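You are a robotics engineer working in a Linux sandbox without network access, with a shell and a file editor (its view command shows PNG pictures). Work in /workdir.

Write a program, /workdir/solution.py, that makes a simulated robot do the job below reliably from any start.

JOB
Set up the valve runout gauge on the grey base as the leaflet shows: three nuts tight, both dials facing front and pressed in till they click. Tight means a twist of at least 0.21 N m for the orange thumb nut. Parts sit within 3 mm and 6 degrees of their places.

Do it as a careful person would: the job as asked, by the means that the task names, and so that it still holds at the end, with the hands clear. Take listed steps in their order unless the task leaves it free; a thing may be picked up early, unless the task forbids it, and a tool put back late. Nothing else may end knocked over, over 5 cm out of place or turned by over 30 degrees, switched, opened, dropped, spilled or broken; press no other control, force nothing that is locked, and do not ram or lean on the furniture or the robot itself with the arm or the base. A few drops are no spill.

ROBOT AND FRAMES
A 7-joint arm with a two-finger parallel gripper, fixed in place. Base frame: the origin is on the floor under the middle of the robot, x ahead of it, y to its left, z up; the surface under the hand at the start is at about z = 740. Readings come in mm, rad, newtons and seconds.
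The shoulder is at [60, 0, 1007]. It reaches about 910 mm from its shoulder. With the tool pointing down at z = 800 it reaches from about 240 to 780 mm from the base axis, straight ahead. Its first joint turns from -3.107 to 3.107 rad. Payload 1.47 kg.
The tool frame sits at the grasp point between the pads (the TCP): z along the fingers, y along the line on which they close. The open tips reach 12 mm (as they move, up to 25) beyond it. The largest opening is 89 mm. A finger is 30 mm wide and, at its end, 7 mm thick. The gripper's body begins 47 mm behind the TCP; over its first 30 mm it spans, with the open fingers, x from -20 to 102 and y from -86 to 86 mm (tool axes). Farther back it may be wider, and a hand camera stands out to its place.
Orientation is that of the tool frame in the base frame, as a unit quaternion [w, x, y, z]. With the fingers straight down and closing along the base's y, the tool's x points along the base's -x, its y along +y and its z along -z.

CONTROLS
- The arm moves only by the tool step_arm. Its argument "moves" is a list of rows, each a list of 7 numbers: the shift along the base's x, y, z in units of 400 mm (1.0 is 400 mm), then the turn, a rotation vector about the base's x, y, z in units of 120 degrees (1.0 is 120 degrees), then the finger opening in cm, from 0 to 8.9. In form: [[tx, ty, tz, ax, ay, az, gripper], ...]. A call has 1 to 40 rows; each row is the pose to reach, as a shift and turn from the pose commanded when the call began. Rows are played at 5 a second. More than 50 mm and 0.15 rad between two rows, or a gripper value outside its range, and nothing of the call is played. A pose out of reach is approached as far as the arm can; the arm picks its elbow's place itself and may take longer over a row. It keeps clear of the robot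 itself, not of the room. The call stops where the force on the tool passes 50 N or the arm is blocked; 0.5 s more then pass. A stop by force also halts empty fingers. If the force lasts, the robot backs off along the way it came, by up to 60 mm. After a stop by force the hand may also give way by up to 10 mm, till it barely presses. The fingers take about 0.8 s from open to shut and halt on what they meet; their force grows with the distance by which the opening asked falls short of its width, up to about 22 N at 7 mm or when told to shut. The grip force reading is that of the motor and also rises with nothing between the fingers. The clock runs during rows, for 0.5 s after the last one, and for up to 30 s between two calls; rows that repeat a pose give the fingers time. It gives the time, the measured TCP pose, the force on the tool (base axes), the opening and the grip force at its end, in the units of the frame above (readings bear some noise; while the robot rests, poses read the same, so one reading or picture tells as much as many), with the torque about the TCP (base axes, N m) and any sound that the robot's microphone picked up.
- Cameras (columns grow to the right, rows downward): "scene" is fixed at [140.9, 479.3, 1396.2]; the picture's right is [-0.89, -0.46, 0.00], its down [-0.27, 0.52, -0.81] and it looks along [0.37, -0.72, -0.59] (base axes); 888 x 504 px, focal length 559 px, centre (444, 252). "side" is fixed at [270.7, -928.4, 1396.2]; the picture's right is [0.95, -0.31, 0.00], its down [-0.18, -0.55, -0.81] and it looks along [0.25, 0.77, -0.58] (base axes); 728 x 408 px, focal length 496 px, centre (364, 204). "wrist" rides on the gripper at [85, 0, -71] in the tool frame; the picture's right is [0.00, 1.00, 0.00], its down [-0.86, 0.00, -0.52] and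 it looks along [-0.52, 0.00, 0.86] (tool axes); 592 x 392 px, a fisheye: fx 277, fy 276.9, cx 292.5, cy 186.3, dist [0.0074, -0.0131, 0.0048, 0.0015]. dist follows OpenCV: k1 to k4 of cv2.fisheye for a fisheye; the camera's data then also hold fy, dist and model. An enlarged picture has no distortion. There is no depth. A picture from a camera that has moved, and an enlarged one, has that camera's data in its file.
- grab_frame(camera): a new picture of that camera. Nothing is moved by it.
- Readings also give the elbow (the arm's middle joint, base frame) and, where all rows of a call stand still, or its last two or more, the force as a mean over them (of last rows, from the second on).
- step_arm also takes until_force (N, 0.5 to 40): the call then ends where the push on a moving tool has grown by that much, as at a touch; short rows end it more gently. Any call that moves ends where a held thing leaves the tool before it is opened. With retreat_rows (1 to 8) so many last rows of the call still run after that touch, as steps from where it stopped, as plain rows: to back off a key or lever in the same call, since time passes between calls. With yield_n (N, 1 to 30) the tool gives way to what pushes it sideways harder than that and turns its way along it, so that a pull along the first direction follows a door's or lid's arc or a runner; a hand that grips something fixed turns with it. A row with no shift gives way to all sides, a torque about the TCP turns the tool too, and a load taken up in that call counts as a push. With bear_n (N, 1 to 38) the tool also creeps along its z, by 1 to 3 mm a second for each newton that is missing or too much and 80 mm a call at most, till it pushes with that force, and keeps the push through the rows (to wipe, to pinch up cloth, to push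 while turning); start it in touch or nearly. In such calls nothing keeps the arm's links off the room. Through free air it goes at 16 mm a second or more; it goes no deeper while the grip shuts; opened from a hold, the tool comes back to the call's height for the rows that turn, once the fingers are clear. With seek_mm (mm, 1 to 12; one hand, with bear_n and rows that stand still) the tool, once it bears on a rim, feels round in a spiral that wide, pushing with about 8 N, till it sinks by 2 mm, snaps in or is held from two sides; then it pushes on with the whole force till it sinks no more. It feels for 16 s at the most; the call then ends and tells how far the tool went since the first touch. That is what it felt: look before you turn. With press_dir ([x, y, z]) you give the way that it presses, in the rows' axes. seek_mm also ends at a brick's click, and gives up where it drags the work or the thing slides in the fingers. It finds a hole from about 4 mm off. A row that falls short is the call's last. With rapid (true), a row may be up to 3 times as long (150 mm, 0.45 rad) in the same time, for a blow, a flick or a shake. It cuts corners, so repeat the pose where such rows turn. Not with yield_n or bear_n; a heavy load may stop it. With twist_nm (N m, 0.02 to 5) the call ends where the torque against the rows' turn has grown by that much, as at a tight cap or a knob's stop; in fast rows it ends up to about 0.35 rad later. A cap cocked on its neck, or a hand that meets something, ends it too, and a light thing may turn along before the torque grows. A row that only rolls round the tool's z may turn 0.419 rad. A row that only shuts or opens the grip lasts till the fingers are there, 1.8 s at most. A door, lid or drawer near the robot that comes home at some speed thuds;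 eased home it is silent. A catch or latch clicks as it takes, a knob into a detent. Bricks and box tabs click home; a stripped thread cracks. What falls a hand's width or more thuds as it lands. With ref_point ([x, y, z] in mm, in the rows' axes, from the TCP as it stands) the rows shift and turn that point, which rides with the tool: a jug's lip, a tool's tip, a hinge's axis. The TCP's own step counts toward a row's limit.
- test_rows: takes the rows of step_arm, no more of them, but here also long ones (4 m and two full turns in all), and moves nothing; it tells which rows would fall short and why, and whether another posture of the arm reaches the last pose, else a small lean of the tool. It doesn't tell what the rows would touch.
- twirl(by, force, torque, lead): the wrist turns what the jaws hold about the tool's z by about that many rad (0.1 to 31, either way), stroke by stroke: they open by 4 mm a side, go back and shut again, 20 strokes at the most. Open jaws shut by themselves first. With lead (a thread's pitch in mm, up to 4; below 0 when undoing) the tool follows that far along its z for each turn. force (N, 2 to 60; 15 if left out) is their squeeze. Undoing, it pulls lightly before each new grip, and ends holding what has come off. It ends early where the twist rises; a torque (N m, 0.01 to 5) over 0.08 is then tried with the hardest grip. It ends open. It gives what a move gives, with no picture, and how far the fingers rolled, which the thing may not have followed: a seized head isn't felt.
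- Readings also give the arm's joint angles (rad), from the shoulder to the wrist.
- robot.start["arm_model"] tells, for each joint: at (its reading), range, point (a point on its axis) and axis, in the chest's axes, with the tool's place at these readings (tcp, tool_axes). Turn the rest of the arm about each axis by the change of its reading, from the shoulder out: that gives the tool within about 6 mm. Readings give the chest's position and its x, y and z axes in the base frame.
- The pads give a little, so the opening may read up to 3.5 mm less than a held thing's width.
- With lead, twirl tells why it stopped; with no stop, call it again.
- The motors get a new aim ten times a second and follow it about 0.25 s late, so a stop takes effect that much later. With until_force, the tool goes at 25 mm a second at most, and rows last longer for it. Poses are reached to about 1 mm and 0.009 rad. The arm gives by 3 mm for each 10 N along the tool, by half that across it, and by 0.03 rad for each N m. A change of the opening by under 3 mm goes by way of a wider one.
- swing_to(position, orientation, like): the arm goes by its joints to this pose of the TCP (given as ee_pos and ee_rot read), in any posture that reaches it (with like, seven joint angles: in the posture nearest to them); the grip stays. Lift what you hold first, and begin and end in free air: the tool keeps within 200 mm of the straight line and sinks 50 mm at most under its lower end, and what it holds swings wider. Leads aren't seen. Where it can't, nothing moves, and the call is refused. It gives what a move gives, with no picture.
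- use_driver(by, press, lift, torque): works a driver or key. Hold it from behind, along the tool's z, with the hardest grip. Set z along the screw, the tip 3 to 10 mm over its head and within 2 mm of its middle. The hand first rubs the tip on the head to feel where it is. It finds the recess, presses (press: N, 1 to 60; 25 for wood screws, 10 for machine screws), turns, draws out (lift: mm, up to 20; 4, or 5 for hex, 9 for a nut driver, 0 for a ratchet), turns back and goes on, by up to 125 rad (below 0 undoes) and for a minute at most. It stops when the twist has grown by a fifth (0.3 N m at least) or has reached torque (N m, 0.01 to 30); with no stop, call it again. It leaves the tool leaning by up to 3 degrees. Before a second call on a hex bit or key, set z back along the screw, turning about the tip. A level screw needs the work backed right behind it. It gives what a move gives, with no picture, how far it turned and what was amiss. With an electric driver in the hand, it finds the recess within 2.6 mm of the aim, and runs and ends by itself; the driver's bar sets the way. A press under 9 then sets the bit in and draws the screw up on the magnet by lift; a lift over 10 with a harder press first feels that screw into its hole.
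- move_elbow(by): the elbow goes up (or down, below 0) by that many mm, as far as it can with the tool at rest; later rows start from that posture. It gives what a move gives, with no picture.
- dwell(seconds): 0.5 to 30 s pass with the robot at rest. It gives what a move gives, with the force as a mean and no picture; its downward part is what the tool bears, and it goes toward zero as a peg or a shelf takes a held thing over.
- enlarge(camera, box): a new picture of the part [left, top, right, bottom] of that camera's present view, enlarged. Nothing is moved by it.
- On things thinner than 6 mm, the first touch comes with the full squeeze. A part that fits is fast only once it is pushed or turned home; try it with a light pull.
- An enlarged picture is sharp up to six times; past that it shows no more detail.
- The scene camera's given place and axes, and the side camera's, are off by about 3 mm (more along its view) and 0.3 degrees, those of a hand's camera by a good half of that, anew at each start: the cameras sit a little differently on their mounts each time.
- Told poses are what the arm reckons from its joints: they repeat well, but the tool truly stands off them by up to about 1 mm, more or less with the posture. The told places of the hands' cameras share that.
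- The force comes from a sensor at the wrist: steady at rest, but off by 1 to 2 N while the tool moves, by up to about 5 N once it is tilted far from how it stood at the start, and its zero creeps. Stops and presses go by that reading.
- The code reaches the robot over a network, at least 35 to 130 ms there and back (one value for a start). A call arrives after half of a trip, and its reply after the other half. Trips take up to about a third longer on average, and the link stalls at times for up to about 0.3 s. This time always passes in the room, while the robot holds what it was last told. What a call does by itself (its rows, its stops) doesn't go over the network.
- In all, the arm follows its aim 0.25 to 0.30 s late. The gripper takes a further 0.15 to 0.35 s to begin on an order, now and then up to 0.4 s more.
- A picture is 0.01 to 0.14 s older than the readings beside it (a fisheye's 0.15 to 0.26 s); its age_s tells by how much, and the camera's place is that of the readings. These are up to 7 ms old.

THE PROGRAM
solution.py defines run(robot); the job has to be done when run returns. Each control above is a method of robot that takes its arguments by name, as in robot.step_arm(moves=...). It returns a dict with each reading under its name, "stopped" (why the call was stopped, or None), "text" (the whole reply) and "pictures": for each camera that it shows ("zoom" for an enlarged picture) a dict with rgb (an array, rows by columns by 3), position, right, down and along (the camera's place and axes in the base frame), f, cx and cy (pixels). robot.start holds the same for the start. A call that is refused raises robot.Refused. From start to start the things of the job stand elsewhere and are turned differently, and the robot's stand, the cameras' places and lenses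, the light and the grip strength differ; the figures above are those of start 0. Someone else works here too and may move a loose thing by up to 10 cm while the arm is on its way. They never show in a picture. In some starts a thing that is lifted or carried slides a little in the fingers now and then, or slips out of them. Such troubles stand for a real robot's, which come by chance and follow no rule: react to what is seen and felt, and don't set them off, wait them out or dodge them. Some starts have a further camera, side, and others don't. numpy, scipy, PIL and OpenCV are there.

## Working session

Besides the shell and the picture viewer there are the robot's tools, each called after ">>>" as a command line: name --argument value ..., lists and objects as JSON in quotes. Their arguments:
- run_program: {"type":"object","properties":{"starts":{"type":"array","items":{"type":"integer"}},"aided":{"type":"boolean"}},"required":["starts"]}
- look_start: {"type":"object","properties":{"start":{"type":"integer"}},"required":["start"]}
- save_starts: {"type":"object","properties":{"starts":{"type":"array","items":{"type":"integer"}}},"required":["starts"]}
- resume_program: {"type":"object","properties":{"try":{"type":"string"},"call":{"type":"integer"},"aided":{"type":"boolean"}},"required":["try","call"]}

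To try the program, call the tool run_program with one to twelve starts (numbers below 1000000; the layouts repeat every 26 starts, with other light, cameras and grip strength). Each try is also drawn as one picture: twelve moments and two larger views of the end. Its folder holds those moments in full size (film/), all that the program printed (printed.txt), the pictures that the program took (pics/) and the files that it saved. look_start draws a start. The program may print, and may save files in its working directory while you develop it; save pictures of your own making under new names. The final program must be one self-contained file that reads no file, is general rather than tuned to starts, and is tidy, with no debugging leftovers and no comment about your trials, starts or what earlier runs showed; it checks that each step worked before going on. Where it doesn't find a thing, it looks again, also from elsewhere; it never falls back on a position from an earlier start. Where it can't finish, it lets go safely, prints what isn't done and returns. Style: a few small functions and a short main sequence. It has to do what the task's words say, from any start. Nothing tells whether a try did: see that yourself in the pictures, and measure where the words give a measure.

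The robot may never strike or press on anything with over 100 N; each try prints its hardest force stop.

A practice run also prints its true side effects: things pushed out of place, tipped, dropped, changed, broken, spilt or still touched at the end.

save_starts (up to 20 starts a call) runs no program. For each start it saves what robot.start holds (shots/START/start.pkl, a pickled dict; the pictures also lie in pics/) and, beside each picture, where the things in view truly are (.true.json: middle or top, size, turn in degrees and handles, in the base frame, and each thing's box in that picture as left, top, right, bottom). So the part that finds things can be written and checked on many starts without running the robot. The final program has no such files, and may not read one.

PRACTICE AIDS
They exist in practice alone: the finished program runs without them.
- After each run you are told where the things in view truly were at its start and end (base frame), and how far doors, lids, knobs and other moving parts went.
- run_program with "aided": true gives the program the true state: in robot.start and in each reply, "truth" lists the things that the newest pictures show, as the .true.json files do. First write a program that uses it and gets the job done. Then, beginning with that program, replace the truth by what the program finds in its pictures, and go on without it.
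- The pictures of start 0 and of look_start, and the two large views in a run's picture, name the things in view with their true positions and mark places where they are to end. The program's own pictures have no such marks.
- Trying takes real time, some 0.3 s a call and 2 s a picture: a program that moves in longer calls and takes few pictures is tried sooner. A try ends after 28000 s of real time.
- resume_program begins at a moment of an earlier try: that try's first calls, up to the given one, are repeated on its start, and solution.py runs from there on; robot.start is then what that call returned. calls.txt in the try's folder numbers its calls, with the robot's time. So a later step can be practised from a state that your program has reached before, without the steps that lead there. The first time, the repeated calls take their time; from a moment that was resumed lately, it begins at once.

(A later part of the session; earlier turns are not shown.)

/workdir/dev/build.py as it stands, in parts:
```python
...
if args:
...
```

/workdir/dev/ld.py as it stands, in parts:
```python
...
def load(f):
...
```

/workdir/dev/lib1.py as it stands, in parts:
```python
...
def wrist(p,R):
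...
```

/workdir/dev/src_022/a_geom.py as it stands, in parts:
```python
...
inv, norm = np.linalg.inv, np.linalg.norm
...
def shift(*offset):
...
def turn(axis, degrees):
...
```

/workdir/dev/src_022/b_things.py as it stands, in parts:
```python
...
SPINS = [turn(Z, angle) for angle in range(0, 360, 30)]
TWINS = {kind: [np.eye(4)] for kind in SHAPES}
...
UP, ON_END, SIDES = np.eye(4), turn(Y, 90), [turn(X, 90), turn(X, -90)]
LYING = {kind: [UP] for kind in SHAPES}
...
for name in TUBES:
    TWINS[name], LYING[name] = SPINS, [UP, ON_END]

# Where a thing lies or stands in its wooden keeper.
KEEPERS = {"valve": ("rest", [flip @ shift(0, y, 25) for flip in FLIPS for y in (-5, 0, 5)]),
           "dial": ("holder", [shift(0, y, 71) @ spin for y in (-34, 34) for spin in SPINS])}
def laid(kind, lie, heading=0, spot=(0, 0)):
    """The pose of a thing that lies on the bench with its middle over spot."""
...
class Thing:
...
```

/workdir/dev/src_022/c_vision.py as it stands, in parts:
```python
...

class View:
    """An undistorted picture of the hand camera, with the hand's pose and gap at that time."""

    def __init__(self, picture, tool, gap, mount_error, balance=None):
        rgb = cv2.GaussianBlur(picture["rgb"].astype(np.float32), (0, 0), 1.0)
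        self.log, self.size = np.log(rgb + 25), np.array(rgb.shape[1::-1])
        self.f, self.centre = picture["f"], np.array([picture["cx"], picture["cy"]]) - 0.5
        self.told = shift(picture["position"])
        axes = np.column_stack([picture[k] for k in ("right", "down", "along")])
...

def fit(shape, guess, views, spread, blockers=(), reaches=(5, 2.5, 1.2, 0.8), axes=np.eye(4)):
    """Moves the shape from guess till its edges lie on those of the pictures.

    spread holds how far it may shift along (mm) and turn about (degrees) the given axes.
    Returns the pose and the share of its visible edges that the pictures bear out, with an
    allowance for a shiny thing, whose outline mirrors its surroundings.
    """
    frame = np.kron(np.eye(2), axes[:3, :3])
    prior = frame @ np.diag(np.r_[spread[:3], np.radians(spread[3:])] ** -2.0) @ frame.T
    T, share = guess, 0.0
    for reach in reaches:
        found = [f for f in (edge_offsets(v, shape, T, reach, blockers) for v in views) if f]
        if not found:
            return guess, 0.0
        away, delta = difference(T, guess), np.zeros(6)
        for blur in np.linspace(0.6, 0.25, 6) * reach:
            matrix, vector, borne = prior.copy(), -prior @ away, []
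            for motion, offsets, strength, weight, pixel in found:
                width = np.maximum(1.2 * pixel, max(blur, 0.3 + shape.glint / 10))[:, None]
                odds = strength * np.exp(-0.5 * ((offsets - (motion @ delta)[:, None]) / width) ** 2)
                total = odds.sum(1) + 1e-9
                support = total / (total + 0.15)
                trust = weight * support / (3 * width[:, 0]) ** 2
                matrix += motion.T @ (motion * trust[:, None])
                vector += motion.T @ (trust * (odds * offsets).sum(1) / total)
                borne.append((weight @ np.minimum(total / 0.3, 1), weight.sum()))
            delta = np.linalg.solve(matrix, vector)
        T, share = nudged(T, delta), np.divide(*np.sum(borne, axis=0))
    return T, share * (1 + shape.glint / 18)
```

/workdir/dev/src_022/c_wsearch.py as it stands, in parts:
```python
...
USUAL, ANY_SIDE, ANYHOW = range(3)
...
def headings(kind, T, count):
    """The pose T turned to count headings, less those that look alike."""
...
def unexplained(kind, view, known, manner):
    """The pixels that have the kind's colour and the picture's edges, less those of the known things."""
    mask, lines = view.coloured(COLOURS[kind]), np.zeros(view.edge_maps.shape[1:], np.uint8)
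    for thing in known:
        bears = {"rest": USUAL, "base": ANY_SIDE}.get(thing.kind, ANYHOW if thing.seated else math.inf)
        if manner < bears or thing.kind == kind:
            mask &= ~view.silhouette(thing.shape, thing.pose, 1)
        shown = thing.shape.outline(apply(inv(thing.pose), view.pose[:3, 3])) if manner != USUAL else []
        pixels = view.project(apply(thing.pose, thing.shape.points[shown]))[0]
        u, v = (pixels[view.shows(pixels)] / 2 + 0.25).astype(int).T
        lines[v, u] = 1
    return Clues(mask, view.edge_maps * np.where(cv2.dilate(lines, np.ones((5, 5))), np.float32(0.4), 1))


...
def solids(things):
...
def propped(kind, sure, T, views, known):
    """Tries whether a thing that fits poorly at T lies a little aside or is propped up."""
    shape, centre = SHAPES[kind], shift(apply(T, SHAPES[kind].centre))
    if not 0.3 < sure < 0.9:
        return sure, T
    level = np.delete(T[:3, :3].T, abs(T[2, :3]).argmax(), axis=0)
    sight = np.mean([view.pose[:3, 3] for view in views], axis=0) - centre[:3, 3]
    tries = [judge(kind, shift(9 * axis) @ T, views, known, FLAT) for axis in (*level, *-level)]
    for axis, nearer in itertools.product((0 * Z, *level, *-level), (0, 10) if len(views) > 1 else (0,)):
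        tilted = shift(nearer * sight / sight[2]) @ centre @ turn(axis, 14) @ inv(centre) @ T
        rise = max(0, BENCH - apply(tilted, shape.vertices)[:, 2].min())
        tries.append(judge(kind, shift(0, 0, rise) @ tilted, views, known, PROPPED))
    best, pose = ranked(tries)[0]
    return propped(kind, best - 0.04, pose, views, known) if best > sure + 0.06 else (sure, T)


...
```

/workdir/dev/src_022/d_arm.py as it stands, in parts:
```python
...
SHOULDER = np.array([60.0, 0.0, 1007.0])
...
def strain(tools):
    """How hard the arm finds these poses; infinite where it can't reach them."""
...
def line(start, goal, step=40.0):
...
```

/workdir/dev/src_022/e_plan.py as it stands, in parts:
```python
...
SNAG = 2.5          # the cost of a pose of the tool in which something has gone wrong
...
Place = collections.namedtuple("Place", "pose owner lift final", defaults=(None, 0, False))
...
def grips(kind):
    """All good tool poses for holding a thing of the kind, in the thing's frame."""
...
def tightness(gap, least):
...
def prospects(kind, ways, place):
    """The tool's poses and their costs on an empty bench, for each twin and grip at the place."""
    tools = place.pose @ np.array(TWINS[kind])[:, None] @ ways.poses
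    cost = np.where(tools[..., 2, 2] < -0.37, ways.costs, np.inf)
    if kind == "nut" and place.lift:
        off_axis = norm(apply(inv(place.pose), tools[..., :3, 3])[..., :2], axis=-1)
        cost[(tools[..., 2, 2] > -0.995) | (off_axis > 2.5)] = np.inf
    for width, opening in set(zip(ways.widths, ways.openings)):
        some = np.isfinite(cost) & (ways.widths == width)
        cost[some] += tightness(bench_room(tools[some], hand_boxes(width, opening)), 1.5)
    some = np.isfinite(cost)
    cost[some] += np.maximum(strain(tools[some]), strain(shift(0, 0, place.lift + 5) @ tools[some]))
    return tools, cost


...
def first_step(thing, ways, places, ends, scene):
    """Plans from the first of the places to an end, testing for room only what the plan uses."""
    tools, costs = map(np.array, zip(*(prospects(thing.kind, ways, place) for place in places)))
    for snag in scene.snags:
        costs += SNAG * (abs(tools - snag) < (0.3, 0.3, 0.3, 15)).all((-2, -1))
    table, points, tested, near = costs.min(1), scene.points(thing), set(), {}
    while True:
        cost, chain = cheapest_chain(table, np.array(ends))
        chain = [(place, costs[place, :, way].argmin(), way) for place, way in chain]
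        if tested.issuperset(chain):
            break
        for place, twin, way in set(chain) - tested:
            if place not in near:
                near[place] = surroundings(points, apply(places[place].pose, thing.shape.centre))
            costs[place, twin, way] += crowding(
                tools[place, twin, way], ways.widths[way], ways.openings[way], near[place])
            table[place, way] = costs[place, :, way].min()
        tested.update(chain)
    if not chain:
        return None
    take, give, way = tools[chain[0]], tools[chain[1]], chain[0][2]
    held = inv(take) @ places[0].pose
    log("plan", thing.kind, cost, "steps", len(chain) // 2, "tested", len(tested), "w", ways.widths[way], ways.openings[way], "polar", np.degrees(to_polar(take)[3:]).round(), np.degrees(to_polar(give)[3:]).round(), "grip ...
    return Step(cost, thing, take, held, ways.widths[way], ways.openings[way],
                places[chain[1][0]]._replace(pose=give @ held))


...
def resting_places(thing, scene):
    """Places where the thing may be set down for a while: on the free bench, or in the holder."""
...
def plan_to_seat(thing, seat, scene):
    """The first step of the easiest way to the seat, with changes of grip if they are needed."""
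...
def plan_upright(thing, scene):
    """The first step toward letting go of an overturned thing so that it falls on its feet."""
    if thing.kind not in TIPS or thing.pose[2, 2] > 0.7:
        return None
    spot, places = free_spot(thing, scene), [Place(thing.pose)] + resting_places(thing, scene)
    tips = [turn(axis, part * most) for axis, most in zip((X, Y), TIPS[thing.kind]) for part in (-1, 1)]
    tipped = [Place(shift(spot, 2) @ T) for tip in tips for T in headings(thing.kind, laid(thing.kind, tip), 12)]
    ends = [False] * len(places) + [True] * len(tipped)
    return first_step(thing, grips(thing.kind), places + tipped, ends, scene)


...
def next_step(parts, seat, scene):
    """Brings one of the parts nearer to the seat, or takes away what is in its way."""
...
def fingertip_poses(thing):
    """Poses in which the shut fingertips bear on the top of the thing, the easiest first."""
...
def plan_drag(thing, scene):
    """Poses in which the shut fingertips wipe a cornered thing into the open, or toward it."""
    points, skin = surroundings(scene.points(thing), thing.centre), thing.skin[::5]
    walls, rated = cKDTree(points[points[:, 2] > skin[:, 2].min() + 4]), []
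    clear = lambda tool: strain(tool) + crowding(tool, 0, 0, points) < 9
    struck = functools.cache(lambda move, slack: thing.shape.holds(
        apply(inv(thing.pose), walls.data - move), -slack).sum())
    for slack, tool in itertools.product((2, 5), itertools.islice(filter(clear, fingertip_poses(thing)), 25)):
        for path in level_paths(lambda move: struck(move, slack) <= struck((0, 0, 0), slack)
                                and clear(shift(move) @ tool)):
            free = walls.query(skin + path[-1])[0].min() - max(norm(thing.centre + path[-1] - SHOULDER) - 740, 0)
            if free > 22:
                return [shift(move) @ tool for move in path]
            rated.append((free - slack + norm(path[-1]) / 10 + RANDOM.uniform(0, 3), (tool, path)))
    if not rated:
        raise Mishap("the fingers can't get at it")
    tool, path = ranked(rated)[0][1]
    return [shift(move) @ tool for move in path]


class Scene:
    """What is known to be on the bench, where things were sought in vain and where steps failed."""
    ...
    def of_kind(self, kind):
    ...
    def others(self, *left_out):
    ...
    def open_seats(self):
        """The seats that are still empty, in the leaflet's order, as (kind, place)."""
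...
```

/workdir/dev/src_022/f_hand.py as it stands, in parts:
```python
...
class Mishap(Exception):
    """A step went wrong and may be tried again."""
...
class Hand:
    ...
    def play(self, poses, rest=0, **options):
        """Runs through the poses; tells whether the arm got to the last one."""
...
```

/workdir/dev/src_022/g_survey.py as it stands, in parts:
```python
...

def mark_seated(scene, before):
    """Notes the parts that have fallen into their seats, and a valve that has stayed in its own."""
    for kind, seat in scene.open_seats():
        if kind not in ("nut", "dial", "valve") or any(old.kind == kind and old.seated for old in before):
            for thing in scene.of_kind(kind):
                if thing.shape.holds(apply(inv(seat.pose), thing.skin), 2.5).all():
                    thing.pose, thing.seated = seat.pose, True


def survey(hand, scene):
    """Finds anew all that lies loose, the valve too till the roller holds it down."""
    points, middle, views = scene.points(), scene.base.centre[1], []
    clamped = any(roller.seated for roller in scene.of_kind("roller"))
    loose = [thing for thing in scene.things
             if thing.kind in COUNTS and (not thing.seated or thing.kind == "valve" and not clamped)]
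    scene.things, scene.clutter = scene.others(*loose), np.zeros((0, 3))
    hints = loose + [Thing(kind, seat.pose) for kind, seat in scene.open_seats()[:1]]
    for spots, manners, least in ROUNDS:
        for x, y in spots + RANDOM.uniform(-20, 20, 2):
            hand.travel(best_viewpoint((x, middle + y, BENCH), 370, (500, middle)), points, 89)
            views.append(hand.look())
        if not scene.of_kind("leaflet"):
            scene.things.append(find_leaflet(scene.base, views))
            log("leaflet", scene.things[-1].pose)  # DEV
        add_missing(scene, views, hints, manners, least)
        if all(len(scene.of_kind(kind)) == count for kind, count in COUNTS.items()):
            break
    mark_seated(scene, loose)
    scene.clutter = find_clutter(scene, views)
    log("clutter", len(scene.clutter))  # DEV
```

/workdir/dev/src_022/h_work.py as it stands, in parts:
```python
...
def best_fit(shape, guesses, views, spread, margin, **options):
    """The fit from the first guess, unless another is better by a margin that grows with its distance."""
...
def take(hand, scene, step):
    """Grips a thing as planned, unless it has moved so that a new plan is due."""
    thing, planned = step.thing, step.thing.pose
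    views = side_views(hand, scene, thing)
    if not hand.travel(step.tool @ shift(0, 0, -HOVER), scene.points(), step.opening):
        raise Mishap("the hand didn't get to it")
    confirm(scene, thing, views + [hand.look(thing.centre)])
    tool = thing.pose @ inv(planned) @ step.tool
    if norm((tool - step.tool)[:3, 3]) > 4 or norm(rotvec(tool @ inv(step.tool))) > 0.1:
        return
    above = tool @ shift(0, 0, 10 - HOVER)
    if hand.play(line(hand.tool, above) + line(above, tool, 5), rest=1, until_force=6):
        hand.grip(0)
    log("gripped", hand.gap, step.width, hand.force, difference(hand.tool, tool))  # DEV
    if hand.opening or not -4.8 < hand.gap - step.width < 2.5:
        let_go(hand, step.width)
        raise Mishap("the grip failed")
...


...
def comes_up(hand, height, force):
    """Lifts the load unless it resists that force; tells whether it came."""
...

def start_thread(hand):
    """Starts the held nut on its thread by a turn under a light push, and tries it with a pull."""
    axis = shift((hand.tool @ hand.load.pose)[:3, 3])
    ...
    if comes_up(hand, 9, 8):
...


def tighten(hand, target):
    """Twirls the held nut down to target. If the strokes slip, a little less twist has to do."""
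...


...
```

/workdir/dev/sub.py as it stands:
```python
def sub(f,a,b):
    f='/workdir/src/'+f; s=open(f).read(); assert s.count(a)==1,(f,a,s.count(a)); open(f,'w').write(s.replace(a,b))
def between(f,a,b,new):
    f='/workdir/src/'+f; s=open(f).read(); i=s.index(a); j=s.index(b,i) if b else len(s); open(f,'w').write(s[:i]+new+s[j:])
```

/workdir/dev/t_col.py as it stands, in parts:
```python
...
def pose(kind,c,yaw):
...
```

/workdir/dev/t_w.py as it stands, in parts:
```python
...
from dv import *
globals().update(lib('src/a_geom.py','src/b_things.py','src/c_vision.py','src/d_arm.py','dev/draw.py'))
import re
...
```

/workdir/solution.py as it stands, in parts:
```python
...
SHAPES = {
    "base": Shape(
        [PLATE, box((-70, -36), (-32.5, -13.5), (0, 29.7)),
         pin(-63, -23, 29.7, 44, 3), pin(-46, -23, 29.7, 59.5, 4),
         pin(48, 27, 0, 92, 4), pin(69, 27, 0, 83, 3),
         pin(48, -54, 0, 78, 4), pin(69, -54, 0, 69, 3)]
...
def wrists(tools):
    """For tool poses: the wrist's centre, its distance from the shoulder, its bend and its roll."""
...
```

```bash
cd /workdir/dev; python3 - <<'E'
from sub import *
between('h_work.py','def start_thread(hand):','def tighten','''def start_thread(hand, target):
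    """Starts the held nut on its thread by a turn under a light push, and tries it with a pull.

    A nut that slides right down its stud instead is upside down.
    """
    axis = shift((hand.tool @ hand.load.pose)[:3, 3])
    spun = lambda start, degrees: [axis @ turn(-Z, angle) @ inv(axis) @ start
                                   for angle in np.linspace(0, degrees, 2 + int(abs(degrees) / 7.5))[1:]]
    hand.play(spun(hand.tool, min(0, -60 - math.degrees(hand.joints[6]))))
    hand.play(spun(hand.tool, 200), bear_n=3)
    slid = (hand.tool @ hand.load.pose - target)[2, 3] < 3
    if comes_up(hand, 9, 8):
        if slid:
            hand.load = hand.load._replace(pose=hand.load.pose @ shift(0, 0, 16) @ turn(X, 180))
        raise Mishap("the thread didn't catch")


''')
sub('h_work.py','    start_thread(hand)\n','    start_thread(hand, target)\n')
sub('h_work.py','''    if hand.play(line(hand.tool, above) + line(above, tool, 5), rest=1, until_force=6):''','''    if hand.play(map(within_reach, line(hand.tool, above) + line(above, tool, 5)), rest=1, until_force=6):''')
sub('e_plan.py','''    cost[some] += np.maximum(strain(tools[some]), strain(shift(0, 0, place.lift + 5) @ tools[some]))
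''','''    before = shift(0, 0, place.lift + 5) @ tools[some] if place.lift else tools[some] @ shift(0, 0, -25)
    cost[some] += np.maximum(strain(tools[some]), strain(before))
''')
sub('e_plan.py','''    for snag in scene.snags:
        costs += SNAG * (abs(tools - snag) < (0.3, 0.3, 0.3, 15)).all((-2, -1))
''','''    snags = sum((abs(tools - snag) < (0.3, 0.3, 0.3, 15)).all((-2, -1)) for snag in scene.snags)
    costs += np.where(snags < 3, SNAG * snags, np.inf)
''')
sub('e_plan.py','''            free = walls.query(skin + path[-1])[0].min() - max(norm(thing.centre + path[-1] - SHOULDER) - 740, 0)
            if free > 22:
''','''            too_far = max(norm(thing.centre + path[-1] - SHOULDER) - 675, 0)
            free = min(walls.query(skin + path[-1])[0].min(), 25) - too_far / 3
            if free > 22 and len(path) > 8:
''')
sub('c_wsearch.py','    if not 0.3 < sure < 0.9:\n','    if not (views and 0.3 < sure < 0.9):\n')
sub('c_wsearch.py','''{"rest": USUAL, "base": ANY_SIDE}.get(''','''{"rest": USUAL, "base": ANY_SIDE, "leaflet": ANYHOW}.get(''')
E
cat data.py | head -30; (python3 t_survey2.py dial 022_start83:453:504:20 > /tmp/o1.txt 2>&1 &) ; (python3 t_plan.py 021_start2 021_start33 021_start37 021_start53 021_start54 021_start56 021_start58 021_start59 021_start60 021_start61 021_start63 021_start64 022_start78 022_start81 022_start83 > /tmp/o2.txt 2>&1 &); python3 t_stuck.py 022_start88:30 022_start88:37 022_start87:16; sleep 200; cat /tmp/o1.txt /tmp/o2.txt; nproc
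```

```text
import sys; sys.path.insert(0,'/workdir/dev')
from dv import *
import os
LIB=lib(*[f for f in sorted(glob.glob('/workdir/src/*.py')) if 'z_main' not in f],'/workdir/dev/draw.py'); LIB['log']=print; globals().update(LIB)
NAMES={'blue vee block':'vee','red end stop':'stop','master valve':'valve','yellow roller arm':'roller','tall black spacer':'black','short brass spacer':'brass','green dial arm':'arm','dial indicator':'dial','orange thumb nut':'nut','dial holder':'holder','valve rest':'rest'}
LEAF={0:(886,-145,0),1:(891,-131,-1),2:(885,-40,-2),3:(880,-178,1),4:(875,-150,-1),5:(875,-65,1),6:(882,-99,-2),7:(881,-105,-2),8:(892,-10,0),9:(884,-82,-2),10:(892,90,0),11:(888,99,1),12:(888,-66,-1)}
REST={0:(735,-6,-7),1:(654,125,-17),2:(631,154,-11),3:(703,90,0),4:(703,90,0),5:(703,140,0),6:(679,172,16),7:(721,95,14),8:(741,201,0),9:(660,129,16),10:(693,310,29),11:(687,276,-4),12:(656,227,-24)}
def folder(k): return glob.glob(f'/workdir/runs/00[89]_start{k}')[0]
def mkview(f,gap=89,mount=np.eye(4),balance=None,tool=None):
    p=load(f); t=shift(p['position']); t[:3,:3]=Rotation.from_matrix(np.column_stack([p[k] for k in ('right','down','along')])).as_matrix()
    v=View(p,t@inv(CAMERA) if tool is None else tool,gap,mount,balance); v.rgb=p['rgb']; return v
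def views(k,mount=np.eye(4)):
    fs=sorted(glob.glob(folder(k)+'/pics/*zoom.png')); v0=mkview(fs[0],mount=mount)
    return [v0]+[mkview(f,mount=mount,balance=v0.balance) for f in fs[1:]]
def base_guess(k):
    l=[l for l in open(folder(k)+'/log.txt') if l.startswith('base')][0]
    return shift(np.array(l[l.index('[')+1:l.index(']')].split(),float))
def truth(k):
    out={}
    for c in ('scene','side','wrist'):
        f=f'/workdir/shots/{k}/pics/000_{c}.true.json'
        if os.path.exists(f):
            for t in json.load(open(f))['things']:
                if t['name'] in NAMES: out[NAMES[t['name']],tuple(t['centre'])]=t
    return [(k_,np.array(c),t['yaw']+90,t['tilt']) for (k_,c),t in out.items()]
def calibrated(k):
    vs=views(k); base=Thing('base',base_guess(k)); M=calibrate(base,vs[1:])
    for v in vs: v.pose=v.told@M
    return vs,base,M
022_start88:30 call 1036 dial [(array([  31., -296.,    0.]), array([-0.1,  1. ,  0.3]), array([ 0.9, -0.4]))]
   drag [  31. -297.   47.] [ -14.  -14. -135.] [-40.   0.   0.] 9 11s
022_start88:30 call 1036 dial [(array([  -9., -296.,    0.]), array([-0.1,  1. ,  0.3]), array([ 0.9, -0.4]))]
   drag [  -9. -297.   47.] [-14. -14. 134.] [-40.   0.   0.] 9 5s
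022_start88:30 call 1036 dial [(array([ -49., -296.,    0.]), array([-0.1,  1. ,  0.3]), array([ 0.9, -0.4]))]
plan dial 13.243642950619613 steps 2 tested 4 w 17 27.0 polar [-4. 15.  9.] [-44.  39. 131.] grip [ 0. 15.  8.]
022_start88:37 call 1225 dial [(array([ -10., -300.,    0.]), array([-0.1,  1. ,  0.3]), array([ 0.9, -0.4]))]
   drag [ -10. -301.   47.] [-14. -14.  74.] [-40.   0.   0.] 9 5s
022_start88:37 call 1225 dial [(array([ -50., -300.,    0.]), array([-0.1,  1. ,  0.3]), array([ 0.9, -0.4]))]
plan dial 13.092909520416422 steps 2 tested 4 w 17 27.0 polar [-4. 15. 10.] [-44.  39. 131.] grip [ 0. 15.  8.]
022_start87:16 call 382 dial [(array([-128., -322.,    0.]), array([-0. ,  1. ,  0.3]), array([-0.3,  0.9]))]
   drag [-127. -317.   47.] [ 20.   2. -35.] [15. 40.  0.] 9 5s
022_start87:16 call 382 dial [(array([-113., -282.,    0.]), array([-0. ,  1. ,  0.3]), array([-0.3,  0.9]))]
plan dial 7.963306922015506 steps 1 tested 42 w 17 27.0 polar [-8. -9. 39.] [-60.   2. -88.] grip [ 0. 15.  8.]
021_start2 vee 6, vee 6, valve 6, roller 6, nut 7, black 8, brass 7, arm 6, arm 8, nut 7, nut 7, dial 13, dial 19 23
021_start33 vee 6, vee 5, valve 6, roller 6, nut 7, black 8, brass 8, arm 6, arm 6, nut 8, nut 16, dial 7, dial 11 7
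021_start37 vee 6, vee 6, valve 6, roller 15, nut 7, black 8, brass 7, arm 6, arm 6, nut 7, nut 17, dial 11, dial 24 5
021_start53 vee 6, vee 6, valve 6, roller 20, nut 7, black 8, brass 8, arm 6, arm 7, nut 7, nut 7, dial 14, dial 26 6
021_start54 vee 6, vee 6, valve 6, roller 6, nut 7, black 9, brass 7, arm 6, arm 8, nut 7, nut 7, dial 13, dial 22 5
021_start56 vee 6, vee 5, valve 11, roller 6, nut 7, black 8, brass 8, arm 6, arm 6, nut 8, nut 16, dial 12, dial 12 4
021_start58 vee 6, vee 6, valve 6, roller 6, nut 7, black 8, brass 7, arm 6, arm 6, nut 7, nut 7, dial 11, dial 14 4
021_start59 vee 6, vee 5, valve 6, roller 6, nut 7, black 8, brass 8, arm 6, arm 6, nut 8, nut 16, dial 8, dial 11 5
021_start60 vee 6, vee 6, valve 7, roller 6, nut 7, black 8, brass 8, arm 6, arm 7, nut 7, nut 16, dial 11, dial 19 5
021_start61 vee 6, vee 5, valve 6, roller 6, nut 7, black 8, brass 7, arm 6, arm 7, nut 7, nut 8, dial 11, dial 12 3
021_start63 stop 6, vee 6, vee 6, valve 6, roller 15, nut 7, black 8, brass 7, arm 6, arm 6, nut 7, nut 17, dial 11, dial 24 5
021_start64 vee 6, vee 16, valve 6, roller 6, nut 7, black 8, brass 7, arm 6, arm 6, nut 7, nut 8, dial 12, dial 16 6
022_start78 vee 6, vee 5, valve 6, roller 6, nut 8, black 11, brass 8, arm 6, arm 6, nut 18, nut 18, dial 11, dial 22 4
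022_start81 stop 6, vee 6, vee 5, valve 7, roller 6, nut 7, black 8, brass 8, arm 6, arm 7, nut 16, nut 17, dial 12, dial 13 7
022_start83 vee 6, vee 5, valve 23, roller 6, nut 7, black 8, brass 7, arm 6, arm 6, nut 8, nut 16, dial 11, dial 19 7
2
```

```bash
sleep 150; cat /tmp/o1.txt; pgrep -f t_survey2
```

```text
9023
```

```bash
for i in $(seq 55); do pgrep -f t_survey2 >/dev/null || break; sleep 10; done; cat /tmp/o1.txt
```

```text
022_start83:453:504:20 0.89 [ 835. -138.  818.] [ 0.08  1.   -0.  ]
022_start83:453:504:20 0.73 [795.  78. 812.] [ 0.   -0.41 -0.91]
022_start83:453:504:20 0.64 [814. -31. 791.] [ 0.01 -0.14  0.99]
550
```

```bash
cd /workdir/dev; python3 - <<'E'
from sub import *
sub('c_wsearch.py','''{"rest": USUAL, "base": ANY_SIDE, "leaflet": ANYHOW}.get(''','''{"rest": USUAL, "base": ANY_SIDE}.get(''')
E
cd ..; python3 dev/build.py dev 022_start88 15 limit=12
```

```text
resume at call 368
```

>>> resume_program --try "022_start88" --call 368 --aided true

```text
start 88: the program ran to its end; ended at 2877 s after 804 calls; force stops 0; side effects: none; picture: runs/023_start88/film.png
truly, at the start (base frame, mm): blue vee block middle [497.0, 242.0, 755.0], turned 122.0 degrees; blue vee block middle [783.0, 414.0, 755.0], turned -43.0 degrees; red end stop middle [378.0, 373.0, 759.0], turned 152.0 degrees; master valve middle [694.0, 307.0, 765.0], turned -61.0 degrees; yellow roller arm middle [606.0, 403.0, 751.0], turned 8.0 degrees; tall black spacer middle [737.0, -74.0, 773.0], turned -131.0 degrees; green dial arm middle [389.0, 150.0, 747.0], turned 128.0 degrees; short brass spacer middle [641.0, -160.0, 766.0], turned 50.0 degrees; green dial arm middle [388.0, 5.0, 747.0], turned -19.0 degrees; dial indicator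 middle [513.0, 145.0, 749.0], turned -9.0 degrees; dial indicator middle [764.0, -142.0, 749.0], turned -102.0 degrees; orange thumb nut middle [643.0, -67.0, 748.0], turned 67.0 degrees; orange thumb nut middle [563.0, -1.0, 748.0], turned 77.0 degrees; orange thumb nut middle [771.0, -213.0, 748.0], turned -8.0 degrees; dial holder middle [498.0, -125.0, 763.0], turned -90.0 degrees; valve rest middle [693.0, 310.0, 753.0], turned -61.0 degrees
truly, at the end (base frame, mm): blue vee block middle [678.0, 44.0, 771.0], turned 90.0 degrees; blue vee block middle [678.0, 124.0, 771.0], turned -90.0 degrees; red end stop middle [678.0, 10.0, 775.0], turned 90.0 degrees; master valve middle [678.0, 86.0, 782.0], turned -90.0 degrees; yellow roller arm middle [647.0, 102.0, 797.0], turned -90.0 degrees; tall black spacer middle [726.0, 151.0, 789.0], turned 167.0 degrees; green dial arm middle [711.0, 152.0, 829.0], turned -93.0 degrees; short brass spacer middle [726.0, 70.0, 782.0], turned -161.0 degrees; green dial arm middle [711.0, 70.0, 815.0], turned -90.0 degrees; dial indicator middle [512.0, 145.0, 749.0], turned -10.0 degrees; dial indicator middle [764.0, -142.0, 749.0], turned -102.0 degrees; orange thumb nut middle [726.0, 70.0, 830.0], turned -92.0 degrees; orange thumb nut middle [632.0, 101.0, 812.0], turned 68.0 degrees; orange thumb nut middle [418.0, 270.0, 748.0], turned -1.0 degrees; green stem seal middle [473.0, 485.0, 746.0], turned 90.0 degrees; spring retainer middle [528.0, 482.0, 745.0], turned 90.0 degrees
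Not fitted: nut (the thread didn't catch).
```

```bash
cd /workdir; python3 dev/brief.py 023_start88 | sed 's/[0-9]* low -\?[0-9.]*;\? \?//g' | cut -c1-330; grep "plan\|found nut\|cand nut\|confirm\|MISHAP" runs/023_start88/log.txt | cut -c1-200 | head -50
```

```text
## 023_start88

368 #0 nut t0: 412 MISHAP the thread didn't catch
412 #1 nut t1173: 443 drag nut <[424.4 269.8 780.4] [127.3 127.3   0. ]> <[384.4 269.8 780.4] [127.3 127.3   0. ]>
448 #2 nut t1280: 489 MISHAP the thread didn't catch
489 #3 nut t1366: 520 drag nut <[424.9 269.7 780.3] [155.9  90.    0. ]> <[384.9 269.7 780.3] [155.9  90.    0. ]>
525 #4 nut t1443: 568 MISHAP the thread didn't catch
568 #5 nut t1530: 599 drag nut <[425.8 266.2 780.4] [180.   0.   0.]> <[385.8 266.2 780.4] [180.   0.   0.]>
604 #6 nut t1611: 646 MISHAP the thread didn't catch
646 #7 nut t1696: 677 drag nut <[416.4 270.2 780.4] [155.9 -90.   -0. ]> <[376.4 270.2 780.4] [155.9 -90.   -0. ]>
682 #8 nut t1778: 723 MISHAP the thread didn't catch
723 #9 nut t1895: 754 drag nut <[421.  272.8 780.3] [127.3 127.3   0. ]> <[381.  272.8 780.3] [127.3 127.3   0. ]>
759 #10 nut t1973: 802 MISHAP the thread didn't catch
802 #11 nut t2066: 833 drag nut <[424.7 269.7 780.3] [155.9 -90.   -0. ]> <[384.7 269.7 780.3] [155.9 -90.   -0. ]>
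838 #12 nut t2147: 879 MISHAP the thread didn't catch
879 #13 nut t2231: 926 MISHAP the thread didn't catch
926 #14 nut t2329: 957 drag nut <[417.7 263.8 780.3] [180.   0.   0.]> <[377.7 263.8 780.3] [180.   0.   0.]>
962 #15 nut t2411: 1002 sought [-0.17 -1.54 -8.42 | 0.11 -0.44 0.20] [-0.4  1.5  0.9]; 1006 MISHAP the thread didn't catch
1006 #16 nut t2505: 1037 drag nut <[417.3 267.  780.6] [155.9  90.    0. ]> <[377.3 267.  780.6] [155.9  90.    0. ]>
1042 #17 nut t2585: 1085 MISHAP the thread didn't catch
1085 #18 nut t2674: 1116 drag nut <[418.4 269.8 780.4] [173.9  46.6   0. ]> <[378.4 269.8 780.4] [173.9  46.6   0. ]>
1121 #19 nut t2754: 1164 MISHAP the thread didn't catch
1172 end real 2860 t2876
395 found nut 1.00 <[351.7 203.7 740. ] [ 0.  0. -0.]>
395 plan nut 7.75 steps 1 tested 6 w 28 38.00 polar [ 0.  0. 35.] [ 0. -0. 13.] grip [-0.  0. 31.]
398 confirm nut 0.99 [-0.40 -0.08 -0.29 | 0.08 0.31 -0.02]
412 MISHAP the thread didn't catch
443 found nut 1.00 <[420.7 267.8 756.1] [-93.6 153.3  -0.1]>
473 found nut 1.00 <[382.4 268.4 740. ] [ 0.  0. -0.]>
473 plan nut 7.49 steps 1 tested 20 w 28 38.00 polar [ 0.  0. 40.] [ 0. -0. 43.] grip [-0.  0. 31.]
476 confirm nut 0.97 [-0.50 -0.19 -0.26 | 0.13 0.31 0.00]
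489 MISHAP the thread didn't catch
520 found nut 1.00 <[421.2 267.7 756.1] [  91.3 -154.8   -0.2]>
552 found nut 1.00 <[383.6 269.3 740. ] [0. 0. 0.]>
552 plan nut 7.49 steps 1 tested 18 w 28 38.00 polar [  0.   0. -80.] [   0.   -0. -137.] grip [-0.  0. 31.]
555 confirm nut 1.00 [-0.14 -0.09 -0.26 | -0.11 -0.09 -0.11]
568 MISHAP the thread didn't catch
599 found nut 1.00 <[422.  267.8 756.2] [  16.7 -179.2   -0.7]>
629 found nut 1.00 <[384.4 266.9 740. ] [-0.   0.   0.1]>
629 plan nut 7.59 steps 1 tested 16 w 28 38.00 polar [   0.    0. -111.] [  0.  -0. -17.] grip [-0.  0. 31.]
632 confirm nut 0.99 [-0.39 -0.08 -0.22 | -0.07 -0.32 0.07]
646 MISHAP the thread didn't catch
677 found nut 1.00 <[419.9 267.9 756.1] [-127.5 -126.6   -0.3]>
707 found nut 1.00 <[378.9 267.7 740. ] [-0.   0.   0.1]>
707 plan nut 8.13 steps 1 tested 30 w 28 38.00 polar [ 0.  0. 10.] [  0.  -0. 133.] grip [-0.  0. 31.]
710 confirm nut 1.00 [-0.44 -0.09 -0.24 | -0.14 0.25 -0.08]
723 MISHAP the thread didn't catch
754 found nut 1.00 <[420.7 268.6 756.1] [-44.9 174.1  -0.3]>
786 found nut 1.00 <[382.5 268.2 740. ] [-0.   0.   0.1]>
786 plan nut 8.11 steps 1 tested 26 w 28 38.00 polar [ 0.  0. 10.] [  0.  -0. 103.] grip [-0.  0. 31.]
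789 confirm nut 1.00 [-0.17 0.11 -0.25 | -0.12 0.27 -0.08]
802 MISHAP the thread didn't catch
833 found nut 1.00 <[420.7 268.7 756.1] [-39.  175.7   0.3]>
863 found nut 1.00 <[381.9 269.7 740. ] [ 0.  0. -0.]>
863 plan nut 8.11 steps 1 tested 22 w 28 38.00 polar [ 0.  0. 10.] [ 0. -0. 73.] grip [-0.  0. 31.]
866 confirm nut 1.00 [-0.32 0.05 -0.25 | -0.10 0.28 -0.07]
879 MISHAP the thread didn't catch
879 plan nut 4.51 steps 1 tested 2 w 28.00 38.00 polar [  0.  -1. -16.] [-0. -1.  7.] grip [ 1.  1. 32.]
909 found nut 1.00 <[420.3 268.  740. ] [  -0.    -0.  -149.9]>
909 plan nut 8.10 steps 1 tested 18 w 28 38.00 polar [0. 0. 7.] [  0.  -0. -47.] grip [-0.  0. 31.]
912 confirm nut 0.98 [-0.37 -0.46 -0.24 | -0.12 0.24 -0.01]
926 MISHAP the thread didn't catch
957 found nut 1.00 <[420.5 266.9 756.1] [156.5  88.9   0.3]>
987 found nut 1.00 <[381.8 266.5 740. ] [-0.  0.  0.]>
987 plan nut 8.12 steps 1 tested 14 w 28 38.00 polar [  0.   0. 100.] [  0.  -0. -77.] grip [-0.  0. 31.]
990 confirm nut 0.99 [-0.69 0.21 -0.18 | 0.27 0.18 -0.06]
1006 MISHAP the thread didn't catch
1037 found nut 1.00 <[421.5 267.5 756.3] [-163.1   75.6    1.3]>
1067 found nut 1.00 <[381.5 268.3 740. ] [ 0.  0. -0.]>
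1067 plan nut 8.12 steps 1 tested 10 w 28 38.00 polar [ 0.  0. 40.] [   0.   -0. -107.] grip [-0.  0. 31.]
1072 confirm nut 0.98 [-0.77 -0.12 -0.26 | 0.09 0.29 -0.03]
1085 MISHAP the thread didn't catch
1116 found nut 1.00 <[422.3 268.1 756.1] [-137.9  115.3    0.1]>
```

```bash
cd /workdir/dev; grep "plan nut" ../runs/022_start88/log.txt | tail -4; cat > t_flip.py <<'E'
from shown import *
f=glob.glob('/workdir/runs/023_start88*')[0]; S=pickle.load(open(f+'/states.pkl','rb')); st=S[2]
things=[Thing(k,T) for k,T,_ in st['things']]
for t,s in zip(things,st['things']): t.seated=s[2]
scene=Scene(things[0]); scene.things,scene.clutter=things,st['clutter']
kind,seat=scene.open_seats()[0]; nut=[t for t in scene.of_kind(kind) if not t.seated][0]
print(nut.pose.round(2))
ways=grips('nut'); ang=np.degrees(np.arccos(ways.poses[:,2,2])).round()
places=[Place(nut.pose),seat]+resting_places(nut,scene)
for p in places:
    t,c=prospects('nut',ways,p); c=c.min(0)
    print(p.pose[2,:3].round(1),p.pose[:2,2].round(1),{int(a):round(c[ang==a].min(),1) for a in sorted(set(ang)) if np.isfinite(c[ang==a].min())})
print(plan_to_seat(nut,seat,scene)); print(plan_upright(nut,scene))
E
python3 t_flip.py
```

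```text
797 plan nut 6.60 steps 1 tested 2 w 28.00 38.00 polar [ 0. -1.  2.] [   1.    1. -143.] grip [-1. -1. 32.]
828 plan nut 8.10 steps 1 tested 10 w 28 38.00 polar [ -0.   0. -23.] [   0.   -0. -107.] grip [-0.  0. 31.]
892 plan nut 14.64 steps 1 tested 938 w 28 38.00 polar [-23. -24. 108.] [ 53. -37. -55.] grip [-20.   0.   8.]
929 plan nut 8.18 steps 1 tested 4 w 28 38.00 polar [  -0.    0. -146.] [  0.  -0. 163.] grip [-0.  0. 31.]
[[-4.6000e-01 -8.9000e-01  1.0000e-02  4.2074e+02]
 [-8.9000e-01  4.6000e-01  0.0000e+00  2.6776e+02]
 [-1.0000e-02 -1.0000e-02 -1.0000e+00  7.5611e+02]
 [ 0.0000e+00  0.0000e+00  0.0000e+00  1.0000e+00]]
[-0. -0. -1.] [0. 0.] {0: np.float64(1.6), 15: np.float64(2.2), 30: np.float64(3.1), 45: np.float64(5.0), 60: np.float64(8.0)}
[0. 0. 1.] [-0. -0.] {180: np.float64(1.1)}
[0. 0. 1.] [0. 0.] {120: np.float64(7.8), 135: np.float64(5.1), 150: np.float64(3.2), 165: np.float64(2.2), 180: np.float64(1.6)}
[-1.  0.  0.] [1. 0.] {30: np.float64(4.6), 45: np.float64(3.6), 60: np.float64(2.9), 75: np.float64(2.5), 90: np.float64(1.2), 105: np.float64(1.6), 120: np.float64(2.5), 135: np.float64(3.6), 150: np.float64(4.9)}
[-1.  0.  0.] [0.9 0.5] {30: np.float64(4.6), 60: np.float64(3.3), 75: np.float64(3.2), 90: np.float64(1.2), 105: np.float64(1.6), 120: np.float64(2.5), 135: np.float64(4.7)}
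[-1.  0.  0.] [0.5 0.9] {30: np.float64(4.6), 45: np.float64(3.6), 60: np.float64(3.2), 75: np.float64(2.9), 90: np.float64(1.2), 105: np.float64(1.6), 120: np.float64(2.5), 135: np.float64(4.0), 150: np.float64(6.1)}
[-1.  0.  0.] [0. 1.] {30: np.float64(4.6), 45: np.float64(3.6), 60: np.float64(2.5), 75: np.float64(2.1), 90: np.float64(1.2), 105: np.float64(1.6), 120: np.float64(2.5), 135: np.float64(3.6), 150: np.float64(4.6)}
[-1.  0.  0.] [-0.5  0.9] {30: np.float64(4.6), 45: np.float64(3.6), 60: np.float64(2.5), 75: np.float64(1.6), 90: np.float64(1.2), 105: np.float64(1.6), 120: np.float64(2.5), 135: np.float64(3.6), 150: np.float64(4.6)}
[-1.  0.  0.] [-0.9  0.5] {30: np.float64(4.6), 45: np.float64(3.6), 60: np.float64(2.5), 75: np.float64(1.6), 90: np.float64(1.2), 105: np.float64(1.7), 120: np.float64(2.5), 135: np.float64(3.6), 150: np.float64(4.6)}
[-1.  0.  0.] [-1.  0.] {30: np.float64(4.9), 45: np.float64(3.6), 60: np.float64(2.5), 75: np.float64(1.6), 90: np.float64(1.2), 105: np.float64(2.5), 120: np.float64(2.9), 135: np.float64(3.6), 150: np.float64(4.6)}
[-1.  0.  0.] [-0.9 -0.5] {45: np.float64(4.7), 60: np.float64(2.5), 75: np.float64(1.6), 90: np.float64(1.2), 105: np.float64(3.2), 120: np.float64(3.3), 150: np.float64(4.6)}
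[-1.  0.  0.] [-0.5 -0.9] {30: np.float64(6.1), 45: np.float64(4.0), 60: np.float64(2.5), 75: np.float64(1.6), 90: np.float64(1.2), 105: np.float64(2.9), 120: np.float64(3.2), 135: np.float64(3.6), 150: np.float64(4.6)}
[-1.  0.  0.] [-0. -1.] {30: np.float64(4.6), 45: np.float64(3.6), 60: np.float64(2.5), 75: np.float64(1.6), 90: np.float64(1.2), 105: np.float64(2.1), 120: np.float64(2.5), 135: np.float64(3.6), 150: np.float64(4.6)}
[-1.  0.  0.] [ 0.5 -0.9] {30: np.float64(4.6), 45: np.float64(3.6), 60: np.float64(2.5), 75: np.float64(1.6), 90: np.float64(1.2), 105: np.float64(1.6), 120: np.float64(2.5), 135: np.float64(3.6), 150: np.float64(4.6)}
[-1.  0.  0.] [ 0.9 -0.5] {30: np.float64(4.6), 45: np.float64(3.6), 60: np.float64(2.5), 75: np.float64(1.7), 90: np.float64(1.2), 105: np.float64(1.6), 120: np.float64(2.5), 135: np.float64(3.6), 150: np.float64(4.6)}
None
None
```

```bash
cd /workdir/dev; python3 - <<'E'
from sub import *
sub('e_plan.py','''    tipped = [Place(''','''    if thing.kind == "nut" and thing.pose[2, 2] < -0.7:
        tips = [turn(X, 100)]
    tipped = [Place(''')
sub('e_plan.py','''    """The first step toward letting go of an overturned thing so that it falls on its feet."""''','''    """The first step toward letting go of an overturned thing so that it falls on its feet.

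    A nut that is upside down gets there by way of its side.
    """''')
sub('b_things.py','''    TWINS[name], LYING[name] = SPINS, [UP, ON_END]
''','''    TWINS[name], LYING[name] = SPINS, [UP, ON_END]
# A nut looks nearly the same from both ends, but takes the thread only one way up.
OTHER_END = shift(0, 0, 16) @ turn(X, 180)
''')
sub('h_work.py','hand.load.pose @ shift(0, 0, 16) @ turn(X, 180))','hand.load.pose @ OTHER_END)')
sub('g_survey.py','''def mark_seated(''','''def keep_ends(scene, before):
    """Takes each loose nut to point the way that the nearest one did before."""
    for nut in scene.of_kind("nut"):
        olds = [old for old in before if old.kind == "nut" and not nut.seated]
        old = min(olds, key=lambda old: norm(old.centre - nut.centre), default=nut)
        if old.pose[:3, 2] @ nut.pose[:3, 2] < -0.1:
            nut.pose = nut.pose @ OTHER_END


def mark_seated(''')
sub('g_survey.py','''    mark_seated(scene, loose)
''','''    keep_ends(scene, loose)
    mark_seated(scene, loose)
''')
E
cat >> t_flip.py <<'E'
import time
for n in range(4):
    t0=time.time(); step=next_step([nut],seat,scene); print(step and (step.place.pose.round(2), step.place.final), time.time()-t0)
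    if not step or step.place.final: break
    T=step.place.pose; z=T[:3,2]; h=np.degrees(np.arctan2(z[1],z[0]))
    nut.pose=laid('nut',ON_END if z[2]<0.5 else UP,h,T[:2,3])
E
python3 t_flip.py | tail -24
```

```text
       [ 0.00000000e+00,  0.00000000e+00,  0.00000000e+00,
         1.00000000e+00]]), width=np.int64(28), opening=np.float64(38.0), place=Place(pose=array([[-5.00000000e-01,  8.66025404e-01,  5.21845180e-18,
         4.20000000e+02],
       [ 1.50383733e-01,  8.68240888e-02, -9.84807753e-01,
         2.77594260e+02],
       [-8.52868532e-01, -4.92403877e-01, -1.73648178e-01,
         7.58543508e+02],
       [ 0.00000000e+00,  0.00000000e+00,  0.00000000e+00,
         1.00000000e+00]]), owner=None, lift=0, final=False))
plan nut 13.017700311913348 steps 1 tested 2 w 28 38.0 polar [ 1. 15.  4.] [-51.  41. 129.] grip [-11.   0. -16.]
(array([[-5.0000e-01,  8.7000e-01,  0.0000e+00,  4.2000e+02],
       [ 1.5000e-01,  9.0000e-02, -9.8000e-01,  2.7759e+02],
       [-8.5000e-01, -4.9000e-01, -1.7000e-01,  7.5854e+02],
       [ 0.0000e+00,  0.0000e+00,  0.0000e+00,  1.0000e+00]]), False) 0.27298665046691895
plan nut 8.491777316283862 steps 1 tested 2 w 28 38.0 polar [ 24. -18. 127.] [ 20.  -2. -85.] grip [20.  0. 14.]
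(array([[-3.8000e-01, -8.7000e-01, -3.2000e-01,  4.2257e+02],
       [ 6.6000e-01, -5.0000e-01,  5.6000e-01,  2.6526e+02],
       [-6.4000e-01, -0.0000e+00,  7.7000e-01,  7.5098e+02],
       [ 0.0000e+00,  0.0000e+00,  0.0000e+00,  1.0000e+00]]), False) 0.5999464988708496
plan nut 7.480147496546908 steps 1 tested 6 w 28 38.0 polar [ 0. -0. 96.] [ 0. -0. 13.] grip [-0.  0. 31.]
(array([[ -1.  ,   0.  ,  -0.  , 726.52],
       [ -0.  ,  -1.  ,  -0.  , 150.8 ],
       [ -0.  ,  -0.  ,   1.  , 836.03],
       [  0.  ,   0.  ,   0.  ,   1.  ]]), True) 0.031536102294921875
```

```bash
cd /workdir; python3 dev/build.py; wc -l solution.py; awk 'length>108 {print FILENAME":"FNR": "length": "$0}' src/*.py | grep -v '# DEV'; python3 -m pyflakes solution.py 2>&1 | head; python3 - <<'E'
import re,ast
s=open('/workdir/solution.py').read(); t=ast.parse(s)
names=[n.name for n in ast.walk(t) if isinstance(n,(ast.FunctionDef,ast.ClassDef))]+[x.id for n in t.body if isinstance(n,ast.Assign) for tt in n.targets for x in ast.walk(tt) if isinstance(x,ast.Name)]
for n in set(names):
    if len(re.findall(r'\b'+n+r'\b',s))<2: print('unused',n)
E
grep -n "log(\|DEV\|print" solution.py
```

```text
1653 solution.py
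src/c_vision.py:101: 112:         profile = cv2.morphologyEx(profile, cv2.MORPH_OPEN, np.ones((1, 2 * round(shape.glint / 2 / size) + 1)))
src/c_wsearch.py:207: 112:     fits = [fit(SHAPES["leaflet"], T, views, (10, 10, 0.3, 0.3, 1, 2), reaches=(12, 6, 3, 1.5)) for T in places]
src/c_wsearch.py:215: 111:         pose, share = fit(base.shape, base.pose, [view], (7, 7, 7, 1, 1, 1), reaches=(14, 9, 5, 2.5, 1.2, 0.8))
src/e_plan.py:93: 111:     return cost + tightness(norm(points - wrists(tool)[0], axis=1).min(initial=99), 66) if cost < 9 else np.inf
src/e_plan.py:180: 113:     tipped = [Place(shift(spot, 2) @ T) for tip in tips for T in headings(thing.kind, laid(thing.kind, tip), 12)]
src/e_plan.py:234: 110:     for slack, tool in itertools.product((2, 5), itertools.islice(filter(clear, fingertip_poses(thing)), 25)):
src/f_hand.py:106: 110:             if (self.play(across + across[-1:] + high) and self.play(down[len(high):], rest=3, until_force=12)
src/f_hand.py:137: 109:     cost = np.minimum(strain(tools), far / 50) + (31 - tilts) / 12 + norm(wrist[:, :2] - inner, axis=1) / 150
src/h_work.py:61: 110:     pose, share = best_fit(thing.shape, guesses, [view], (3, 0.5, 2, twist, 4, twist), margin, axes=hand.tool)
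src/h_work.py:114: 115:         seen, share = fit(owner.shape, owner.pose, [view], (1.5, 1.5, 1, 0.1, 0.1, 2), solids(scene.others(owner)))
src/h_work.py:219: 112:     thing.pose, share = best_fit(thing.shape, guesses, views, spread, 0.1, blockers=solids(scene.others(thing)))
src/h_work.py:255: 111:         home, thing.pose = tighten(hand, place.pose), shift(0, 0, (place.pose - thing.pose)[2, 3]) @ thing.pose
python3.13: No module named pyflakes
unused run
301:        self.log, self.size = np.log(rgb + 25), np.array(rgb.shape[1::-1])
574:    """The share of the views in which a dial at T shows its other side: only the face has print."""
1639:        print("Nothing is fitted: the grey base isn't in sight.")
1653:        print(f"Not fitted: {', '.join(kind for kind, _ in seats)} ({trouble}).")
```

```bash
cd /workdir/dev; python3 - <<'E'
from sub import *
sub('c_vision.py','''        profile = cv2.morphologyEx(profile, cv2.MORPH_OPEN, np.ones((1, 2 * round(shape.glint / 2 / size) + 1)))
''','''        highlight = np.ones((1, 2 * round(shape.glint / 2 / size) + 1))
        profile = cv2.morphologyEx(profile, cv2.MORPH_OPEN, highlight)
''')
sub('c_wsearch.py','''    fits = [fit(SHAPES["leaflet"], T, views, (10, 10, 0.3, 0.3, 1, 2), reaches=(12, 6, 3, 1.5)) for T in places]
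''','''    fits = [fit(SHAPES["leaflet"], T, views, (10, 10, 0.3, 0.3, 1, 2), reaches=(12, 6, 3, 1.5))
            for T in places]
''')
sub('c_wsearch.py','''(7, 7, 7, 1, 1, 1), reaches=(14, 9, 5, 2.5, 1.2, 0.8))
''','''(7, 7, 7, 1, 1, 1), reaches=(14, 9, *REACHES))
''')
sub('c_wsearch.py','reaches=(5, 2.5, 1.2, 0.8)','reaches=REACHES')
sub('c_vision.py','reaches=(5, 2.5, 1.2, 0.8)','reaches=REACHES')
sub('c_vision.py','''class View:''','''REACHES = (5, 2.5, 1.2, 0.8)    # how far from a model's edge a fit searches, round by round


class View:''')
sub('e_plan.py','''    return cost + tightness(norm(points - wrists(tool)[0], axis=1).min(initial=99), 66) if cost < 9 else np.inf
''','''    if cost >= 9:
        return np.inf
    return cost + tightness(norm(points - wrists(tool)[0], axis=1).min(initial=99), 66)
''')
sub('e_plan.py','''    tipped = [Place(shift(spot, 2) @ T) for tip in tips for T in headings(thing.kind, laid(thing.kind, tip), 12)]
''','''    tipped = [Place(shift(spot, 2) @ T)
              for tip in tips for T in headings(thing.kind, laid(thing.kind, tip), 12)]
''')
sub('e_plan.py','''    for slack, tool in itertools.product((2, 5), itertools.islice(filter(clear, fingertip_poses(thing)), 25)):
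''','''    tools = itertools.islice(filter(clear, fingertip_poses(thing)), 25)
    for slack, tool in itertools.product((2, 5), tools):
''')
sub('f_hand.py','''            if (self.play(across + across[-1:] + high) and self.play(down[len(high):], rest=3, until_force=12)
''','''            if (self.play(across + across[-1:] + high)
                    and self.play(down[len(high):], rest=3, until_force=12)
''')
sub('f_hand.py','''    cost = np.minimum(strain(tools), far / 50) + (31 - tilts) / 12 + norm(wrist[:, :2] - inner, axis=1) / 150
''','''    cost = np.minimum(strain(tools), far / 50) + (31 - tilts) / 12
    cost += norm(wrist[:, :2] - inner, axis=1) / 150
''')
sub('h_work.py','''    pose, share = best_fit(thing.shape, guesses, [view], (3, 0.5, 2, twist, 4, twist), margin, axes=hand.tool)
''','''    spread = (3, 0.5, 2, twist, 4, twist)
    pose, share = best_fit(thing.shape, guesses, [view], spread, margin, axes=hand.tool)
''')
sub('h_work.py','''        seen, share = fit(owner.shape, owner.pose, [view], (1.5, 1.5, 1, 0.1, 0.1, 2), solids(scene.others(owner)))
''','''        others = solids(scene.others(owner))
        seen, share = fit(owner.shape, owner.pose, [view], (1.5, 1.5, 1, 0.1, 0.1, 2), others)
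''')
sub('h_work.py','''    thing.pose, share = best_fit(thing.shape, guesses, views, spread, 0.1, blockers=solids(scene.others(thing)))
''','''    others = solids(scene.others(thing))
    thing.pose, share = best_fit(thing.shape, guesses, views, spread, 0.1, blockers=others)
''')
sub('h_work.py','''        home, thing.pose = tighten(hand, place.pose), shift(0, 0, (place.pose - thing.pose)[2, 3]) @ thing.pose
''','''        home = tighten(hand, place.pose)
        thing.pose = shift(0, 0, (place.pose - thing.pose)[2, 3]) @ thing.pose
''')
E
cd ..; python3 dev/build.py dev 022_start88 15 limit=12; python3 -c "import ast;ast.parse(open('solution.py').read())"
```

```text
resume at call 368
```

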